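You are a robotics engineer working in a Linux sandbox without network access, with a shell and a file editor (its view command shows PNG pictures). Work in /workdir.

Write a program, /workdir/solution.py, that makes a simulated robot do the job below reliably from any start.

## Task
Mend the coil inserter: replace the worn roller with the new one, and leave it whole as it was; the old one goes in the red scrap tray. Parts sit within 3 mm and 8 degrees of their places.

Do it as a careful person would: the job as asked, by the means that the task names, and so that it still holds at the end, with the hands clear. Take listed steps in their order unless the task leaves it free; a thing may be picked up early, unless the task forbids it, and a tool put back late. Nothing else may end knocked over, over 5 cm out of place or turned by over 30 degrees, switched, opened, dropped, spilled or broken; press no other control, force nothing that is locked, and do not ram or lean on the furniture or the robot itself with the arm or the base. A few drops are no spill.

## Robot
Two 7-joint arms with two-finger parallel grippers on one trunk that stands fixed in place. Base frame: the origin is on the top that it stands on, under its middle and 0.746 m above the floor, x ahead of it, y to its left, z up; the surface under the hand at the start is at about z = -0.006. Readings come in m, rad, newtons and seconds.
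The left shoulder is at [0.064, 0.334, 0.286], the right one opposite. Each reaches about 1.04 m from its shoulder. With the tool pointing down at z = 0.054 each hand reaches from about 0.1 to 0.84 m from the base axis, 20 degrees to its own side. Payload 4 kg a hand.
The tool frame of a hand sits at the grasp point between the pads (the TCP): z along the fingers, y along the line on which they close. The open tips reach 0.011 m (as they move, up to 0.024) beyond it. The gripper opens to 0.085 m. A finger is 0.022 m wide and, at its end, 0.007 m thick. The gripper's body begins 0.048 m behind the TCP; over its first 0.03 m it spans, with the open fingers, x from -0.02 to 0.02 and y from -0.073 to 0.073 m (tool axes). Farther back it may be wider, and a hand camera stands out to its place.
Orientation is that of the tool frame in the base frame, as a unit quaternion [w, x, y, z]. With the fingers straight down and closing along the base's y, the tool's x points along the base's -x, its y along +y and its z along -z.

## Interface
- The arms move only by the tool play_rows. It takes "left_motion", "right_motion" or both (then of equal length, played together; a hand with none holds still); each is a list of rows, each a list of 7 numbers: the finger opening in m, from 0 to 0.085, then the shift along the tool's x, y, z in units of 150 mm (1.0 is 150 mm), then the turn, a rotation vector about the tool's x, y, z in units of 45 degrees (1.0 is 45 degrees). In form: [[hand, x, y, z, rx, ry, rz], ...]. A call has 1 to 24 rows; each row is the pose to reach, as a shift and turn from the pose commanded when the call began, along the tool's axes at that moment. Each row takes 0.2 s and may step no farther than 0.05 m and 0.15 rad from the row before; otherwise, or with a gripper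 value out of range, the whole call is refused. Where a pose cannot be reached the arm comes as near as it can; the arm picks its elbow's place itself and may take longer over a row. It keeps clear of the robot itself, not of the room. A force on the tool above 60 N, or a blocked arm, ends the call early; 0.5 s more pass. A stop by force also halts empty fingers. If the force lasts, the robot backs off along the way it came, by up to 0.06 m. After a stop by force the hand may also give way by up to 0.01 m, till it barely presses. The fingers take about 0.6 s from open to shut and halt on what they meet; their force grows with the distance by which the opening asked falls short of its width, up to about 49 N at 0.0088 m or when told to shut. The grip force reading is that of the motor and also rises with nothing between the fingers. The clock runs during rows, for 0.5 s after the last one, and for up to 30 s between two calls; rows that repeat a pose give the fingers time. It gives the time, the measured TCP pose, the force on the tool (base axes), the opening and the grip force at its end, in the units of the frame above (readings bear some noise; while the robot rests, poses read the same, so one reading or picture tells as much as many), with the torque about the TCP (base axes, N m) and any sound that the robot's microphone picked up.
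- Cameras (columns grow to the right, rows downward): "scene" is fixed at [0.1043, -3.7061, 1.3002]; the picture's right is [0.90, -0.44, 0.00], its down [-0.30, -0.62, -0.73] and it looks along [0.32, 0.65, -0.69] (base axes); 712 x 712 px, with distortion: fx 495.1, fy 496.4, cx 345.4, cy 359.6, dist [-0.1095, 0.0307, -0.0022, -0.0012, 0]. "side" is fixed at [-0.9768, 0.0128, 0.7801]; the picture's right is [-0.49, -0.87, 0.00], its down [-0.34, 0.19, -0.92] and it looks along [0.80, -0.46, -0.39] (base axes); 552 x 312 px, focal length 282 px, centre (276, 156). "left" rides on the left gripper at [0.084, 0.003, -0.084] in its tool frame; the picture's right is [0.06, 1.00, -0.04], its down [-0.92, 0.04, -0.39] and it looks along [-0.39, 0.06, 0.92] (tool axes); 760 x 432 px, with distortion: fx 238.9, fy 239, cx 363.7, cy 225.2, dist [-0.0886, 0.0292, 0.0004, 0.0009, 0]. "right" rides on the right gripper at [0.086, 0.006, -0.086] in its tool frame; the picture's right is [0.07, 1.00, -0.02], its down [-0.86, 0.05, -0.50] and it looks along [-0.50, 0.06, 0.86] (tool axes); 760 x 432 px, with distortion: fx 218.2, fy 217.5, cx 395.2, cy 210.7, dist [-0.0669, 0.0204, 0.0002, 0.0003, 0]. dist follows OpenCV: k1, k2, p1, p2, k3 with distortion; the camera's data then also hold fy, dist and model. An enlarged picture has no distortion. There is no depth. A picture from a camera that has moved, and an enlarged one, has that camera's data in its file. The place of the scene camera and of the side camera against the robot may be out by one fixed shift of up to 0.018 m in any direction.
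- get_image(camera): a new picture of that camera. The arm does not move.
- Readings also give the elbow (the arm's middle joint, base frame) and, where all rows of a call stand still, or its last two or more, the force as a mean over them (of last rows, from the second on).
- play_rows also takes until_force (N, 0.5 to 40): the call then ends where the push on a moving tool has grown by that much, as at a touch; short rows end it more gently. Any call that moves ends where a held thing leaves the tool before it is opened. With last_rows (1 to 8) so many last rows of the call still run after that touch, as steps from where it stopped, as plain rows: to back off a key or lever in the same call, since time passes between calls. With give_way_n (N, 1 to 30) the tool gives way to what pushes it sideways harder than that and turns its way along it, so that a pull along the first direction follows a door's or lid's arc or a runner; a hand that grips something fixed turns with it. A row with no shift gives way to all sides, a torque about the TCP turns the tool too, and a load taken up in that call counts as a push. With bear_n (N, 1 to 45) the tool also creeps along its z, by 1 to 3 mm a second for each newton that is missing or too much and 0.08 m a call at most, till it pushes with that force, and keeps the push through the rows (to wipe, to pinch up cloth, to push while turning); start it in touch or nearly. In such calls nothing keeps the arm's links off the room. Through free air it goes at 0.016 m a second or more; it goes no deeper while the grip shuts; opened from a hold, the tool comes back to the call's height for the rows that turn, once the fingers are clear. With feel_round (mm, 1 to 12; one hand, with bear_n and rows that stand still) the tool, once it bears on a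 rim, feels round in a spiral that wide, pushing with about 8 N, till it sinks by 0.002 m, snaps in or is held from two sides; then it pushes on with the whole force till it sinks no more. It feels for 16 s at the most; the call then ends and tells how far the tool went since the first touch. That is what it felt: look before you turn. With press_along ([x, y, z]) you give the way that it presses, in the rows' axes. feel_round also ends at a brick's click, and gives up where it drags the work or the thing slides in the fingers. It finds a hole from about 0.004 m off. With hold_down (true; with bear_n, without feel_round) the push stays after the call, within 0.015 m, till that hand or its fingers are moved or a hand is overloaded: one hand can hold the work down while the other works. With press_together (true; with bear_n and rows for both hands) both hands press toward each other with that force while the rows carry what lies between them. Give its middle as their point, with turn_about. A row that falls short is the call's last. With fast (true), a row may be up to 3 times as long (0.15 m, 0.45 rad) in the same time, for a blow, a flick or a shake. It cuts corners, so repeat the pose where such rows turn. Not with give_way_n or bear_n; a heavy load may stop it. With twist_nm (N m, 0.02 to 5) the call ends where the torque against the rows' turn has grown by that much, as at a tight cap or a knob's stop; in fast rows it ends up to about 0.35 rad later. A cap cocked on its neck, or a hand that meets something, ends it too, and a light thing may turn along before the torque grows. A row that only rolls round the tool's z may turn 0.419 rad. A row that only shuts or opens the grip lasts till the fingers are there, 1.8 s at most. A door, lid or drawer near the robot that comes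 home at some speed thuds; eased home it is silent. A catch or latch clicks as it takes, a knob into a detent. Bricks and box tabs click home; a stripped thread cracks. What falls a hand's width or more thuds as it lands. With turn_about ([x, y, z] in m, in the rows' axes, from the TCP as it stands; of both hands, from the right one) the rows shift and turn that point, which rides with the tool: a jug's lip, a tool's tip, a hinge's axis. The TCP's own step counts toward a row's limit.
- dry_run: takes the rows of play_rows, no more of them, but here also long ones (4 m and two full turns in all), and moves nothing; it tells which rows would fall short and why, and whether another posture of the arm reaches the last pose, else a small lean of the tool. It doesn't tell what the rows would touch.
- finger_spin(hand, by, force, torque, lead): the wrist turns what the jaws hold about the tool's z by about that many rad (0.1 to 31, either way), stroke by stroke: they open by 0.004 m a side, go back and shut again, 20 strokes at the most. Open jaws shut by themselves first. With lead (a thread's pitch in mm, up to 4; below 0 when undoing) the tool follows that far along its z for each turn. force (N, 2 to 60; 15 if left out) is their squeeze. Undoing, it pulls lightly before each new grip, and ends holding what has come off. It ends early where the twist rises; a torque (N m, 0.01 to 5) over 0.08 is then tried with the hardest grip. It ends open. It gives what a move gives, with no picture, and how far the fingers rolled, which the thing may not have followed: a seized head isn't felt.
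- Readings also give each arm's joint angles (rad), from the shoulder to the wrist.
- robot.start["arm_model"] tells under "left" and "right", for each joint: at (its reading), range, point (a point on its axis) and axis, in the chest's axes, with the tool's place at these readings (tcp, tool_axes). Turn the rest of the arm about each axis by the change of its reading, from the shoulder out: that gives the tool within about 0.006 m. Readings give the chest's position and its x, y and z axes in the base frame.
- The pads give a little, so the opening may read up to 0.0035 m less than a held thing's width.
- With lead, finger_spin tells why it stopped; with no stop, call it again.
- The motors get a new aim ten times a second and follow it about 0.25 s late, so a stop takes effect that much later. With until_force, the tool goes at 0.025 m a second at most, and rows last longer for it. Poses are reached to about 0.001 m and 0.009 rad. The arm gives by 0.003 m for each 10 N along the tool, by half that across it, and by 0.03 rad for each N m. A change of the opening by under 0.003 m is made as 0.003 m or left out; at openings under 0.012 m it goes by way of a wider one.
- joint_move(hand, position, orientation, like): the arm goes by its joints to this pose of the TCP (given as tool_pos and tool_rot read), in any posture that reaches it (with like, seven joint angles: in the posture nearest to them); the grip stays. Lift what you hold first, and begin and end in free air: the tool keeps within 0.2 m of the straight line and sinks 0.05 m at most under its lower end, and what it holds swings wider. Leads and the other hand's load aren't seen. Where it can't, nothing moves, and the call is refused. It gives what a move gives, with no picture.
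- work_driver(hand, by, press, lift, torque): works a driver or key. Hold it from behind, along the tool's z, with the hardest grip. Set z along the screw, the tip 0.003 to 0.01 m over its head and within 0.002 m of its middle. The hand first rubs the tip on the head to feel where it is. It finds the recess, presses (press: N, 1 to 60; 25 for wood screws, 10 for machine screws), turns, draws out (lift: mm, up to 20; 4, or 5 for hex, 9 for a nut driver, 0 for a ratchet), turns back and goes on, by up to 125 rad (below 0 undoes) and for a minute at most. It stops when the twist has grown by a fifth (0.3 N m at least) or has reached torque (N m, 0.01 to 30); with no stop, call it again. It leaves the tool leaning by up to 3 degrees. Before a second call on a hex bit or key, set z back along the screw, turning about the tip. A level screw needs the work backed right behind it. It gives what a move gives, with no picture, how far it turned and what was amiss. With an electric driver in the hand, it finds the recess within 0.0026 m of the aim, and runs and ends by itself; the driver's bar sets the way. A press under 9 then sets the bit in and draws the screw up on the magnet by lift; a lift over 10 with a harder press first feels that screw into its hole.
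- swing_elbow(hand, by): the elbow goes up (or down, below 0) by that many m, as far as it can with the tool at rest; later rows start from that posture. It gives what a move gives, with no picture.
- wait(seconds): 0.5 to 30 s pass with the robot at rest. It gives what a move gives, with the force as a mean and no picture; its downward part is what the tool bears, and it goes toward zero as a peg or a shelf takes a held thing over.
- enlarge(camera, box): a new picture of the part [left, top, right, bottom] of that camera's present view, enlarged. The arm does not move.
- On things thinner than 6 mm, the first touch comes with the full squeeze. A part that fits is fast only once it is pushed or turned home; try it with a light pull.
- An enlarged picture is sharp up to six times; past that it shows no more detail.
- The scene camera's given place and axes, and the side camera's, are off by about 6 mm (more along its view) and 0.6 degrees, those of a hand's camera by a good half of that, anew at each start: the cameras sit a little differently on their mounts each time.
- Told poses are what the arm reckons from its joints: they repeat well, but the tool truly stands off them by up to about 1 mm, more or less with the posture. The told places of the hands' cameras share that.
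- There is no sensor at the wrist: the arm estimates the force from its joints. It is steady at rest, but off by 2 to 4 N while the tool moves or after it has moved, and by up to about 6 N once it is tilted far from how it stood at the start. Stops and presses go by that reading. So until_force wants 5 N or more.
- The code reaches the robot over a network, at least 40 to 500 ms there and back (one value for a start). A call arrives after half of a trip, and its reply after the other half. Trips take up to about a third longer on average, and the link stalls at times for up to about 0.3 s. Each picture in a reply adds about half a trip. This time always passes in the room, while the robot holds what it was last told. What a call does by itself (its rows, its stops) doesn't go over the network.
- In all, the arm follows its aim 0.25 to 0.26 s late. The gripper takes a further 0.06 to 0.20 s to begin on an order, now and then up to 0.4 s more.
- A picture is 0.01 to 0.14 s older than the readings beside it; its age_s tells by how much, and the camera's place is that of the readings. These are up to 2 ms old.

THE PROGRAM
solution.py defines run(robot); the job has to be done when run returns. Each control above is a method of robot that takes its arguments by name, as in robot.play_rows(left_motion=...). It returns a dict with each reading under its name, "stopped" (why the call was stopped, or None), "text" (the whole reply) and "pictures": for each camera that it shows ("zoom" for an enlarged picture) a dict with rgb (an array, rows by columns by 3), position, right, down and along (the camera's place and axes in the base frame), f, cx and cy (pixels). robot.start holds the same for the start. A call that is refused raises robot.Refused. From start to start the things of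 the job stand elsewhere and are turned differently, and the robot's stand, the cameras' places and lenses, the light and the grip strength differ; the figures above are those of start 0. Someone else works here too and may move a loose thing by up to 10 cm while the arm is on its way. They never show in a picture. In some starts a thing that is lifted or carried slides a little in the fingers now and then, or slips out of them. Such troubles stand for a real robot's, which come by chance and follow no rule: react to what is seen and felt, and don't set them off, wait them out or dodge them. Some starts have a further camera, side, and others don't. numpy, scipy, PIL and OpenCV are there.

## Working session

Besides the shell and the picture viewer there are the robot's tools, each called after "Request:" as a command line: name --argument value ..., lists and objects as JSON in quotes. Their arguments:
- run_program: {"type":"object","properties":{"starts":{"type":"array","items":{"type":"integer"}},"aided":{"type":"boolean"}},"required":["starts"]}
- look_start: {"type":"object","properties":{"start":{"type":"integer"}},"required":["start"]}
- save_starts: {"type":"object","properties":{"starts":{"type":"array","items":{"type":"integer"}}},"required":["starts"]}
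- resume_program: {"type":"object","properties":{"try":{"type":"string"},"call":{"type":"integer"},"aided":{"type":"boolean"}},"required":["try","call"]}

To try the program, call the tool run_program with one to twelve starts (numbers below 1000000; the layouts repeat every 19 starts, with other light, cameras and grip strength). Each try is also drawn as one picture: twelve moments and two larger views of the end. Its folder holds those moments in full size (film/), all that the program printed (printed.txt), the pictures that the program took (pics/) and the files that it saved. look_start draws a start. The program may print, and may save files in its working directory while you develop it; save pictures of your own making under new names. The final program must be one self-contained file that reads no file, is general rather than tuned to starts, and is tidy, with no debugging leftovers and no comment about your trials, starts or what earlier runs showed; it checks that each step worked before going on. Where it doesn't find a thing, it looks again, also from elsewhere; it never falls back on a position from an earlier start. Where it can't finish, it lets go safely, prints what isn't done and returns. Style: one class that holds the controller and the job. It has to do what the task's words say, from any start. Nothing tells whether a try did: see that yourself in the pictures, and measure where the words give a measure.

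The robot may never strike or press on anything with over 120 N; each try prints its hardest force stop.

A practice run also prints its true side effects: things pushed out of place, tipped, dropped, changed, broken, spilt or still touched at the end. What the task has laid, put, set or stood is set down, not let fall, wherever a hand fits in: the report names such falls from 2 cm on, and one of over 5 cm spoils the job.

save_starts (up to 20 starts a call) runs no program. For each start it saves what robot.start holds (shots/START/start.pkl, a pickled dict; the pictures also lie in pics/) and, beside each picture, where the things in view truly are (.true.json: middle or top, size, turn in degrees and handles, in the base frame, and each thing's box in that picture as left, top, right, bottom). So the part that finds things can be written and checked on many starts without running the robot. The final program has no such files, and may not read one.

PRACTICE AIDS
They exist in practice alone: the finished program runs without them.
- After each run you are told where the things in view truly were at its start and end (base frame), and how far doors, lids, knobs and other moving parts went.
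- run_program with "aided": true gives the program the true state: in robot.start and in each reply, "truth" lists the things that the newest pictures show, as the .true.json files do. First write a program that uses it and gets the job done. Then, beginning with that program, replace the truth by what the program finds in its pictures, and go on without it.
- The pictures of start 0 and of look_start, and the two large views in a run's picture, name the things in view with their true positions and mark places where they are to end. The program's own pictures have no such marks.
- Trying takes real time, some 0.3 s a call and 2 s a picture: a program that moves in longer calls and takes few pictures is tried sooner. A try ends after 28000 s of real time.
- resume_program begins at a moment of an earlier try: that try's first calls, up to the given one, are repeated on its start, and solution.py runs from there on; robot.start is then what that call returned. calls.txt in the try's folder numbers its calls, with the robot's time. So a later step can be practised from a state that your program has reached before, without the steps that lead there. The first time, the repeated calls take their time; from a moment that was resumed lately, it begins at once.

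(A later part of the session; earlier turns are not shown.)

```bash
cd /workdir && cat dev/main.py
```

```text
"""Replace the worn roller of the coil inserter.

The two bearing clips are pulled and stood on the bench, the worn roller is laid in the red
tray, the new one is lowered into the bearings and the clips are pressed home again. Things
are located by fitting their outlines to the edges in the hand cameras' pictures.

Lengths are in metres and angles in radians; poses are 4 x 4 matrices in the base frame.
"""
import itertools
from types import SimpleNamespace

import cv2
import numpy as np
from numpy.linalg import inv, norm
from scipy.ndimage import maximum_filter1d, uniform_filter1d
from scipy.spatial.transform import Rotation

OPEN = 0.085                    # widest finger opening
WRIST_REACH = (0.26, 0.72)      # usable distances from shoulder to wrist
SURVEY_HEIGHT = 0.37            # tool height that clears the leaflets
CARRY_HEIGHT = 0.165            # tool height at which a held part clears the inserter
TOUCH = 6                       # N, felt as contact
HARDEST_PUSH = 46               # N, on a clip
GOOD_FIT = 0.6                  # share of an outline that has to lie on edges
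PLAN_STEP = 0.002               # pixel size of pictures redrawn as seen from above
TRIES = 8


# ---------------------------------------------------------------------------- poses

def frame(shift=(0, 0, 0), turn=(0, 0, 0)):
    pose = np.eye(4)
    pose[:3, :3] = Rotation.from_rotvec(turn).as_matrix()
    pose[:3, 3] = shift
    return pose


def apply(pose, points):
    return np.asarray(points) @ pose[:3, :3].T + pose[:3, 3]


def raised(pose, height):
    return frame((0, 0, height)) @ pose


def heading(pose):
    return np.arctan2(pose[1, 0], pose[0, 0])


def distance(a, b):
    return norm(a[:3, 3] - b[:3, 3])


def angle(a, b):
    return np.arccos(np.clip((np.sum(a[:3, :3] * b[:3, :3]) - 1) / 2, -1, 1))


FINGERS_DOWN = frame(turn=(0, np.pi, 0))
HALF_TURN = frame(turn=(0, 0, np.pi))


def hand_pose(position, yaw, roll=0.0, pitch=0.0):
    """A tool pose with the fingers down, leaning by roll and by pitch about the closing line."""
    turn = Rotation.from_euler("ZXY", (yaw, roll, pitch)).as_rotvec()
    return frame(position, turn) @ FINGERS_DOWN


def hand_angles(pose):
    return Rotation.from_matrix((pose @ FINGERS_DOWN)[:3, :3]).as_euler("ZXY")


# ---------------------------------------------------------------------------- shapes
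# A shape is a list of convex solids, each with the way it stands out from its background.
# The inserter and its parts share one scale, which is measured. Its frame sits in the middle
# of the roller, with x along the roller and y toward the motor housing.

def block(size, centre=(0, 0, 0), radius=0.0):
    """Points that span a box, with its edges rounded to the radius."""
    signs = np.array(list(itertools.product((-1, 1), repeat=3)))
    if not radius:
        return signs * np.array(size) / 2 + centre
    octant = np.array([k for k in itertools.product(range(4), repeat=3) if sum(k) == 3])
    corner = np.array(size) / 2 - radius + radius * octant / norm(octant, axis=1)[:, None]
    return (signs[:, None] * corner).reshape(-1, 3) + centre


def rod(start, end, radius, chamfer):
    """Points that span a chamfered cylinder along x."""
    rings = ((start, radius - chamfer), (start + chamfer, radius),
             (end - chamfer, radius), (end, radius - chamfer))
    return np.array([(x, r * np.cos(a), r * np.sin(a))
                     for x, r in rings for a in np.arange(32) * np.pi / 16])


AXLE_HEIGHT = 0.066
DECK_HEIGHT = 0.038
ROLLER_RADIUS = 0.018
LEAFLET_LINE = 0.12             # the leaflets stand at least this far behind the roller
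CLIP_SEATS = ((-0.085, 0, 0.026), (0.085, 0, 0.026))
CAP = block((0.016, 0.036, 0.016), radius=0.002)
TONGUE = np.r_[block((0.016, 0.010, 0.012), (0, 0, -0.011)),
               block((0.016, 0.007, 0), (0, 0, -0.020))]
CLIP = [(CAP, "dark"), (TONGUE, "dark")]
SHAFTS = [(rod(x, x + 0.022, 0.005, 0.0008), "any") for x in (-0.095, 0.073)]
DRUM = rod(-0.075, 0.075, ROLLER_RADIUS, 0.0015)
VENTS = [(block((0.003, 0.019, 0), (0.0014 + 0.01 * k, 0.0595, 0.0287)), "dark")
         for k in range(-6, 7)]
PRONGS = [block((0.016, 0.0108, 0), (0, y, -0.008)) for y in (-0.0126, 0.0126)]
TRAY_SIZE = np.array((0.238, 0.091, 0.028))
TRAY_FLOOR = 0.004
TRAY = [(block(TRAY_SIZE, radius=0.002), "warm")]
# How a clip can rest: on its tongue, its side, its top, tongue and end, or its end.
CLIP_RESTS = [frame(turn=turn) for turn in
              ((0, 0, 0), (0, np.pi / 2, 0), (np.pi, 0, 0), (0.72, 0, 0), (np.pi / 2, 0, 0))]


def fingertip(opening):
    """How far the tips reach beyond the grasp point; they swing on links 57 mm long."""
    return np.sqrt(0.057 ** 2 - (opening / 2 - 0.005) ** 2) - 0.0322


def pad_shape(opening):
    """The rubber pads and the light edges of their backing plates, in the tool frame."""
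    tip, shape = fingertip(opening), []
    edge = [(0.006 + 0.005 * np.cos(a), tip - 0.005 + 0.005 * np.sin(a))
            for a in np.linspace(0, np.pi / 2, 7)] + [(0.011, tip - 0.0375)]
    for side in (-1, 1):
        face, joint, back = side * (opening / 2 + np.array((0.0003, 0.0018, 0.0068)))
        rubber = [(s * x, y, z) for x, z in edge for s in (-1, 1) for y in (face, joint)]
        plate = [(x, y, z) for x, z in edge if x > 0.009 for y in (joint, back)]
        shape += [(np.array(rubber), "dark"), (np.array(plate), "any")]
    return shape


def gripper_solids(opening):
    """Palm, fingers and finger links, in the tool frame."""
    tip, half = fingertip(opening), opening / 2
    solids = [block((0.08, 0.08, 0.02), (0, 0, -0.08))]
    for side in (-1, 1):
        solids.append(np.r_[block((0.024, 0.008, 0), (0, side * (half + 0.004), tip)),
                            block((0.024, 0.014, 0.03), (0, side * (half + 0.007), tip - 0.025))])
        solids.append(np.r_[block((0.04, 0.026, 0.012), (0, side * (half + 0.014), tip - 0.042)),
                            block((0.04, 0.066, 0.01), (0, side * 0.04, -0.075))])
    return solids


CAMERA_BODY = block((0.05, 0.06, 0.04), (0.088, 0, -0.095))


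# ---------------------------------------------------------------------------- outline fitting

def pinhole(view, points):
    local = (points - view.eye) @ view.axes
    return local[:, :2] / np.maximum(local[:, 2:], 1e-3)


def project(view, points):
    x, y = np.clip(pinhole(view, points), -4, 4).T
    k1, k2, p1, p2, k3 = view.dist
    r = x * x + y * y
    gain = 1 + r * (k1 + r * (k2 + r * k3))
    return np.c_[x * gain + 2 * p1 * x * y + p2 * (r + 2 * x * x),
                 y * gain + 2 * p2 * x * y + p1 * (r + 2 * y * y)] * view.focal + view.centre


def in_picture(view, pixels, border=3):
    return ((pixels > border) & (pixels < view.extent - 1 - border)).all(axis=-1)


def sample(image, pixels):
    return cv2.remap(image, pixels.astype(np.float32), None, cv2.INTER_LINEAR)


def silhouette(view, solid):
    """The outline of a convex solid: corner indices, corners, side lengths and side normals."""
    flat = (pinhole(view, solid) * view.focal).astype(np.float32)
    order = cv2.convexHull(flat, returnPoints=False).ravel()
    sides = np.roll(flat[order], -1, axis=0) - flat[order]
    lengths = norm(sides, axis=1) + 1e-9
    return order, flat[order], lengths, sides[:, ::-1] * (1, -1) / lengths[:, None]


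def outside(view, points, hull):
    """By how many pixels the points appear outside a silhouette."""
    _, corners, _, normals = hull
    return ((pinhole(view, points) * view.focal) @ normals.T - (corners * normals).sum(1)).max(1)


def outline(view, solids, count=260):
    """Evenly spread marks on the visible outline of the solids, and the share that is visible.

    A mark is its solid's number, two vertex numbers and its place between these vertices.
    """
    hulls = [silhouette(view, solid) for solid in solids]
    spacing = max(1.5, sum(hull[2].sum() for hull in hulls) / count)
    marks, base = [], 0
    for number, (order, _, lengths, _) in enumerate(hulls):
        run = np.r_[0, np.cumsum(lengths)]
        along = np.arange((0.1 + 0.618 * number) % 1 * spacing, run[-1], spacing)
        side = np.searchsorted(run, along) - 1
        marks.append(np.c_[np.full(len(side), number), base + order[side],
                           base + np.roll(order, -1)[side], (along - run[side]) / lengths[side]])
        base += len(solids[number])
    marks = np.concatenate(marks)
    points = mark_points(marks, np.concatenate(solids))
    for number, hull in enumerate(hulls):
        keep = (marks[:, 0] == number) | (outside(view, points, hull) > -1)
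        marks, points = marks[keep], points[keep]
    seen = in_picture(view, project(view, points))
    for cover in view.covers:
        seen &= outside(view, points, silhouette(view, cover)) > 2
    return marks[seen], seen.sum() / max(len(seen), 1)


def mark_points(marks, vertices, nudge=0.0):
    first, second = vertices[marks[:, 1].astype(int)], vertices[marks[:, 2].astype(int)]
    return first + (marks[:, 3:] + nudge) * (second - first)


def edge_profiles(view, pixels, normals, tones, reach):
    """Edge strength along each normal, counting only edges that suit the mark's tone."""
    line = pixels[:, None] + np.arange(-reach, reach + 1)[:, None] * normals[:, None]
    dx, dy = sample(view.dx, line), sample(view.dy, line)
    nx, ny = normals.T[:, :, None, None]
    across, along = dx * nx + dy * ny, dy * nx - dx * ny
    strength = (norm(across, axis=2) - norm(along, axis=2)) / np.sqrt(3)
    for tone, mix in (("dark", np.ones(3) / 3), ("warm", np.array((-0.7, 0.45, 0.25)))):
        rows = tones == tone
        strength[rows] = across[rows] @ mix - np.abs(along[rows] @ mix)
    return np.maximum(strength, 0)


def edge_peaks(profiles):
    """The weight of each edge in the profiles and its exact offset from their middle."""
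    before, after = np.roll(profiles, 1, axis=1), np.roll(profiles, -1, axis=1)
    peak = (profiles >= maximum_filter1d(profiles, 5, axis=1)) & (profiles > 1)
    fraction = (after - before) / (2 * np.maximum(2 * profiles - before - after, 1e-6))
    offsets = np.arange(profiles.shape[1]) - profiles.shape[1] // 2 + np.clip(fraction, -0.5, 0.5)
    return peak * profiles / (profiles + 2.5), offsets


def best_step(weights, slopes):
    """The step within the unit box that puts most marks on edges, sought from coarse to fine."""
    random = np.random.default_rng(0)
    count, size = slopes.shape
    steps, cell = random.uniform(-1, 1, (8000, size)), 2 / 8000 ** (1 / size)
    reach, pixels = weights.shape[1] // 2, np.sqrt(np.mean(np.sum(slopes ** 2, axis=1)))
    while True:
        width = 2 * int(0.25 * cell * pixels) + 3
        spread = uniform_filter1d(maximum_filter1d(weights, width, axis=1), width, axis=1)
        at = np.clip(steps @ slopes.T + reach + 0.5, 0, 2 * reach).astype(int)
        score = spread[np.arange(count), at].mean(axis=1) - 0.02 * np.mean(steps ** 2, axis=1)
        steps = steps[np.argsort(-score)[:80]]
        if cell * pixels < 1.5:
            return steps[0]
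        near = np.repeat(steps, 30, axis=0)
        steps = np.r_[steps, np.clip(near + random.normal(0, cell / 2.5, near.shape), -1, 1)]
        cell /= 1.7


def polish(step, weights, offsets, slopes, slack):
    """Refine a step by robust least squares; also give the share of marks that are on edges."""
    rows = np.arange(len(slopes))
    for width in (2 * slack, 1.5 * slack, slack, slack):
        misses = offsets - (slopes @ step)[:, None]
        trust = weights * np.exp(-(misses / width[:, None]) ** 2)
        nearest = trust.argmax(axis=1)
        trust, miss = trust[rows, nearest], misses[rows, nearest]
        normal = slopes.T @ (slopes * trust[:, None]) + 4 * np.eye(len(step))
        step = step + np.linalg.solve(normal, slopes.T @ (trust * miss) - 4 * step)
    return step, np.mean((np.abs(miss) < slack) * np.minimum(weights[rows, nearest] / 0.45, 1))


def fit(views, shape, pose, size, shift, turn, grow=(), axes=None):
    """Fit a shape to the views' edges.

    It may shift and turn by as much as given, along its own axes or the given ones, and its
    size may change by each row of grow. The result holds its pose and size, the share of its
    outline that is visible and, as support, the share of that which lies on edges.
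    """
    to_own = np.eye(3) if axes is None else axes.T @ pose[:3, :3]
    freedom = np.zeros((6 + len(grow), 9))
    freedom[:3, :3], freedom[3:6, 3:6] = np.diag(shift) @ to_own, np.diag(turn) @ to_own
    freedom[6:, 6:] = np.reshape(grow, (-1, 3))
    freedom = freedom[freedom.any(axis=1)]
    points = np.concatenate([solid for solid, _ in shape])
    cuts = np.cumsum([len(solid) for solid, _ in shape])[:-1]
    tones = np.array([tone for _, tone in shape])

    def placed(change):
        return apply(pose @ frame(change[:3], change[3:6]), points * size * (1 + change[6:]))

    change = np.zeros(9)
    for moves in (freedom, freedom / 4):
        vertices = placed(change)
        outlines = [outline(view, np.split(vertices, cuts)) for view in views]
        if min(len(marks) for marks, _ in outlines) < 20:
            return SimpleNamespace(pose=pose, size=size, support=0.0, visible=0.0)
        slopes, slack, probes = [], [], []
        for view, (marks, _) in zip(views, outlines):
            spots = mark_points(marks, vertices)
            pixels = project(view, spots)
            sides = project(view, mark_points(marks, vertices, 0.01)) - pixels
            normals = sides[:, ::-1] * (1, -1) / (norm(sides, axis=1)[:, None] + 1e-12)
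            moved = [project(view, mark_points(marks, placed(change + m / 10))) for m in moves]
            slopes.append(10 * ((moved - pixels) * normals).sum(axis=2).T)
            slack.append(np.maximum(1.3, 0.0004 * view.focal[0] / norm(spots - view.eye, axis=1)))
            probes.append((view, pixels, normals, tones[marks[:, 0].astype(int)]))
        slopes = np.concatenate(slopes)
        reach = int(min(np.abs(slopes).sum(axis=1).max(), 200)) + 5
        weights, offsets = edge_peaks(np.concatenate([edge_profiles(*p, reach) for p in probes]))
        step, support = polish(best_step(weights, slopes), weights, offsets, slopes,
                               np.concatenate(slack))
        change = change + step @ moves
    return SimpleNamespace(pose=pose @ frame(change[:3], change[3:6]),
                           size=size * (1 + change[6:]), support=support,
                           visible=min(share for _, share in outlines))


# ---------------------------------------------------------------------------- searching

def plan_view(view, centre, radius):
    """The picture redrawn on the level plane through centre: image, validity and points."""
    ticks = np.arange(-radius, radius + PLAN_STEP / 2, PLAN_STEP)
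    grid = np.stack(np.meshgrid(ticks, ticks, 0), axis=-1)[:, :, 0] + centre
    pixels = project(view, grid.reshape(-1, 3)).reshape(len(ticks), -1, 2)
< truncated lines 328-753 >
...e = self.machine_shape()
        view = self.look([apply(self.machine, solid * self.scale) for solid, _ in shape])
        found = fit([view], shape, self.machine, np.full(3, self.scale),
                    (0.004, 0.004, 0.004), (0, 0, 0.02))
        if found.support > GOOD_FIT and found.visible > 0.25:
            self.machine = found.pose

    def match(self, part, view, pose, play):
        """Fit a loose part that lies within play of the pose."""
        if part is self.tray:
            known = part.pose is not None
            return fit([view], TRAY, pose, part.size, (2 * play, play, 0), (0, 0, 10 * play),
                       () if known else [(0.12, 0, 0), (0, 0.12, 0)])
        if part.shape is CLIP:
            return fit([view], CLIP, pose, part.size, (play, play, 0.001), (0, 0, 40 * play),
                       axes=np.eye(3))
        return fit([view], part.shape, pose, part.size, (1.5 * play, play, 0.008),
                   (0, 0.03, 10 * play))

    def recognise(self, part, view, centre, radius):
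        """The best match for a loose part on the bench around centre, or None."""
        floor, fits = self.bench, []
        height = self.resting(part, frame(), floor)[2, 3]
        for spot, score in scan(view, (*centre[:2], height), radius, part.tint,
                                bar_score(*part.footprint), 3):
            if score < 0.08:
                break
            if part.shape is CLIP:
                if any(distance(spot, clip.pose) < 0.02 for clip in self.clips
                       if clip is not part and not clip.seated):
                    continue
                close = self.look(self.solids(part, spot), 0.025)
                fits += [self.match(part, close, self.resting(part, pose, floor), 0.01)
                         for pose in (spot @ frame(turn=(0, 0, yaw)) @ rest for rest in CLIP_RESTS
                                      for yaw in np.arange(8) * np.pi / 4)]
            else:
                fits.append(self.match(part, view, spot, 0.012))
            best = max(fits, key=lambda one: one.support * (one.visible > 0.6))
            if best.support > GOOD_FIT and best.visible > 0.6:
                return best
        return None

    def locate(self, part):
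        """Find a loose part: where it was last seen first, then from elsewhere."""
        places = [(apply(self.machine, (x, y, 0)), SURVEY_HEIGHT) for x, y in
                  ((0, -0.08), (0.22, -0.05), (-0.22, -0.08), (0, -0.2), (-0.4, -0.05),
                   (0.35, 0), (-0.2, 0.05), (-0.2, -0.2))]
        if part.pose is not None:
            places[:0] = [(part.pose[:3, 3], height) for height in (CARRY_HEIGHT, SURVEY_HEIGHT)]
        sightings = []
        for point, height in places:
            try:
                view = self.look_over(point, height)
            except RuntimeError:
                continue
            found = self.recognise(part, view, point, 0.1 + height)
            if found is None:
                continue
            # A drawing on a leaflet seems to lie behind it, and somewhere else from each side.
            if (apply(inv(self.machine), found.pose[:3, 3])[1] < LEAFLET_LINE
                    or any(distance(found.pose, pose) < 0.012 for pose in sightings)):
                part.pose, part.size, part.astray = found.pose, found.size, False
                return
            sightings.append(found.pose)
        raise LookupError(f"the {part.name} is nowhere to be seen")

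    def sight(self, part, play=0.008):
        """Measure a loose part from close by; it has to be where it was last seen."""
        found = self.match(part, self.look(self.solids(part, part.pose)), part.pose, play)
        if found.support < GOOD_FIT:
            part.astray = True
            raise RuntimeError(f"the {part.name} is not where it was")
        part.pose = found.pose

    def sight_load(self):
        """Measure how the held part lies between the fingers."""
        part, tool = self.load, self.tool()
        view = self.look(self.solids(part, tool @ self.in_hand), 0.02)
        view.covers = view.covers[:1]
        found = fit([view], part.shape, tool @ self.in_hand, part.size, (0.012, 0.001, 0.01),
                    (0, 0.25, 0), axes=tool[:3, :3])
        if found.support < 0.45:
            raise RuntimeError(f"the {part.name} can't be made out between the fingers")
        self.in_hand = inv(tool) @ found.pose

    def free_spots(self):
        """Bare places on the bench in front of the inserter, the nearest roomy ones first."""
        centre = apply(self.machine, (0, -0.12, -AXLE_HEIGHT * self.scale))
        image, valid, grid = plan_view(self.look(), centre, 0.3)
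        shade = np.log(image)
        colour = shade - shade.mean(axis=2, keepdims=True)
        level = self.ground(grid.reshape(-1, 3)).reshape(valid.shape) <= self.bench
        bare = valid & level
        if not bare.any():
            return []
        bare &= norm(colour - np.median(colour[bare], axis=0), axis=2) < 0.13
        bare &= cv2.morphologyEx(shade.mean(axis=2), cv2.MORPH_GRADIENT, np.ones((3, 3))) < 0.25
        room = cv2.distanceTransform(np.pad(bare, 1).astype(np.uint8), cv2.DIST_L2, 5)
        room, grid = room[1:-1:5, 1:-1:5] * PLAN_STEP, grid[::5, ::5]
        merit = np.minimum(room, 0.065) - 0.1 * norm(grid - self.tool()[:3, 3], axis=2)
        roomy = room > 0.04
        return grid[roomy][np.argsort(-merit[roomy])]

    # ------------------------------------------------------------------------ handling

    def grip_width(self, part):
        across = part.shape is not CLIP or abs(part.pose[2, 1]) < 0.3
        return self.scale * (2 * ROLLER_RADIUS if across else 0.016)

    def grasps(self, part):
        """Tool poses that take the part by two opposite sides."""
        width = self.grip_width(part)
        if part.shape is CLIP:
            line = part.pose[:3, 1 if width > 0.025 else 0]
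            depth, rolls, pitches = 0.0045, (0,), np.radians(range(-60, 61, 15))
        else:
            line = np.cross((0, 0, 1), part.pose[:3, 0])
            depth, pitches = 0.008, np.radians(range(-24, 25, 8))
            rolls = (0,) if part.seated else np.radians((-12, 0, 12))
        pads = np.concatenate([solid for solid, _ in pad_shape(width + 0.016)])
        yaw = np.arctan2(-line[0], line[1])
        for flip, roll, pitch in itertools.product((0, np.pi), rolls, pitches):
            pose = hand_pose(part.pose[:3, 3], yaw + flip, roll, pitch)
            pose = pose @ frame((0, 0, depth - fingertip(width)))
            yield raised(pose, max(0, self.bench + 0.002 - apply(pose, pads)[:, 2].min()))

    def plan_grasp(self, part, goals):
        """The arm and the grasp with which the part is easiest to bring to one of the goals."""
        options = sorted(((self.strain(arm, grasp), arm, grasp) for arm in self.arms
                          for grasp in self.grasps(part)), key=lambda option: option[0])
        least, best = np.inf, None
        for cost, arm, grasp in options:
            if cost >= least:
                break
            onward = [self.strain(arm, goal @ inv(part.pose) @ grasp) for goal in goals]
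            cost += min(min(onward, default=0), 5)
            if cost < least:
                least, best = cost, (arm, grasp)
        if best is None:
            raise LookupError(f"the {part.name} is out of reach")
        return best

    def take(self, part, goals=()):
        """Pick the part up and lift it clear, unless it is in the hand already."""
        if self.load is part:
            return
        if part.seated:
            part.pose = self.seat(part)
        elif part.astray:
            self.locate(part)
        arm, grasp = self.plan_grasp(part, goals)
        in_hand, width = inv(grasp) @ part.pose, self.grip_width(part)
        self.switch_to(arm)
        arm.opening = width + 0.016
        self.travel(raised(grasp, 0.08))
        if part.seated:
            self.sight_machine()
            part.pose = self.seat(part)
        else:
            self.sight(part)
        grasp = part.pose @ inv(in_hand)
        self.travel(raised(grasp, 0.035))
        if self.lower(grasp, 0) > 0.003:
            self.dead_ends.append((arm, grasp))
            raise RuntimeError(f"something is in the way of the {part.name}")
        self.fingers(0)
        if not -0.0045 < self.reading("gripper_width") - width < 0.003:
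            self.fingers(width + 0.016)
            raise RuntimeError(f"the fingers missed the {part.name}")
        self.load, self.in_hand = part, inv(self.tool()) @ part.pose
        self.rise(0.024, 0.003)
        part.seated = False
        self.rise(0.03)

    def release(self):
        """Open the fingers a little and lift them off the part."""
        part, self.load = self.load, None
        part.pose = self.tool() @ self.in_hand
        self.fingers(self.reading("gripper_width") + 0.01)
        self.rise(0.03, 0.01)
        self.arm.opening = 0.06
        self.rise(0.05)

    def carry(self, goals, height):
        """Bring the held part above the goal that is easiest to reach; returns its number."""
        poses = [goal @ inv(self.in_hand) for goal in goals]
        _, pose = self.easiest(poses)
        self.travel(raised(pose, height))
        return next(k for k, other in enumerate(poses) if other is pose)

    def put_down(self, goal):
        """Lower the held part till it rests at the goal, and let go."""
        self.sight_load()
        pose = goal @ inv(self.in_hand)
        self.travel(raised(pose, 0.04))
        if abs(self.lower(pose, 0.007)) > 0.005:
            raise RuntimeError(f"the {self.load.name} doesn't come to rest where it should")
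        self.release()

    def set_aside(self, rest=frame()):
        """Set the held part down on a bare piece of bench, turned as rest has it."""
        part = self.load
        self.sight_load()
        for along in (None, 0, -0.15, 0.15):
            if along is not None:
                self.look_over(apply(self.machine, (along, -0.04, 0)), 0.25)
            for spot in self.free_spots()[:60:3]:
                goals = [self.resting(part, frame(spot, (0, 0, yaw)) @ rest, self.bench)
                         for yaw in heading(self.machine) + np.arange(8) * np.pi / 4]
                if min(self.strain(self.arm, goal @ inv(self.in_hand)) for goal in goals) < 1.3:
                    self.put_down(goals[self.carry(goals, 0.06)])
                    return
        raise RuntimeError(f"there is no room to set the {part.name} down")

    def insert(self, height):
        """Lower the held part into its seat, lining both up from just above it."""
        part, flips = self.load, (frame(), HALF_TURN)
        flip = flips[self.carry([self.seat(part) @ flip for flip in flips], 0.07)]
        self.sight_load()
        self.sight_machine()
        self.travel(raised(self.seat(part) @ flip @ inv(self.in_hand), height))
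        self.sight_load()
        pose = self.seat(part) @ flip @ inv(self.in_hand)
        self.travel(raised(pose, height))
        if self.lower(pose, 0.005) > 0.003:
            raise RuntimeError(f"the {part.name} doesn't go into its seat")

    def press_home(self):
        """Push down harder and harder till the clip snaps in; tells whether it did."""
        while not self.snapped() and self.reading("wrist_force")[2] < HARDEST_PUSH:
            if self.arm.aim[2, 3] < self.tool()[2, 3] - 0.02:
                break
            self.rise(-0.0025)
        self.rise(self.tool()[2, 3] - 0.001 - self.arm.aim[2, 3], 0.003)
        return self.snapped()

    def snapped(self):
        heard = " ".join(self.sounds)
        return max(heard.rfind("snap"), heard.rfind("click")) > heard.rfind("pop")

    def check_seated(self, part):
        """Look at a part that was let go in its seat."""
        part.pose = self.seat(part)
        self.sight(part, 0.005)
        if norm((part.pose - self.seat(part))[:2, 3]) > 0.003:
            raise RuntimeError(f"the {part.name} sits off its place")
        part.seated = True

    # ------------------------------------------------------------------------ steps

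    def get_ready(self):
        for self.arm in self.arms:
            self.stand_by()
            self.calibrate_camera()
        self.find_machine()
        self.switch_to(self.arms[1])
        self.locate(self.new)

    def pull_clip(self, clip):
        if clip.seated or self.load:
            self.take(clip)
            self.set_aside()

    def tray_goals(self):
        middle = self.resting(self.worn, self.tray.pose, self.bench + TRAY_FLOOR)
        return [middle @ flip @ frame(turn=(roll, 0, 0))
                for flip in (frame(), HALF_TURN) for roll in np.radians((0, -12, 12))]

    def scrap_worn_roller(self):
        if self.tray.astray:
            self.locate(self.tray)
        self.take(self.worn, self.tray_goals())
        choice = self.carry(self.tray_goals(), 0.1)
        self.sight(self.tray)
        self.put_down(self.tray_goals()[choice])
        self.sight(self.tray)
        self.sight(self.worn)

    def fit_new_roller(self):
        self.take(self.new, [self.machine, self.machine @ HALF_TURN])
        self.insert(0.03)
        self.release()
        self.check_seated(self.new)

    def refit_clip(self, clip):
        self.take(clip, [self.seat(clip), self.seat(clip) @ HALF_TURN])
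        self.sounds.clear()
        self.insert(0.018)
        if not self.press_home():
            raise RuntimeError("the clip doesn't snap in")
        self.release()
        self.check_seated(clip)

    def persist(self, step, *parts):
        for _ in range(TRIES):
            try:
                return step(*parts)
            except (RuntimeError, self.robot.Refused) as setback:
                print(f"Trying again: {setback}")
                self.rise(max(0, self.bench + CARRY_HEIGHT - self.arm.aim[2, 3]), 0.01)
        raise LookupError("it went wrong too often")

    def run(self):
        steps = [("find the inserter and the new roller", self.get_ready),
                 ("pull the first clip", self.pull_clip, self.clips[0]),
                 ("pull the second clip", self.pull_clip, self.clips[1]),
                 ("lay the worn roller in the scrap tray", self.scrap_worn_roller),
                 ("fit the new roller", self.fit_new_roller),
                 ("refit the first clip", self.refit_clip, self.clips[0]),
                 ("refit the second clip", self.refit_clip, self.clips[1]),
                 ("draw the hands back", self.stand_by)]
        for number, (_, *step) in enumerate(steps):
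            try:
                self.persist(*step)
            except LookupError as reason:
                print(f"Stopped: {reason}. Not done:", "; ".join(s[0] for s in steps[number:]))
                return
        print("The new roller is in, both clips are home and the worn roller is in the tray.")


def run(robot):
    RollerChange(robot).run()
```

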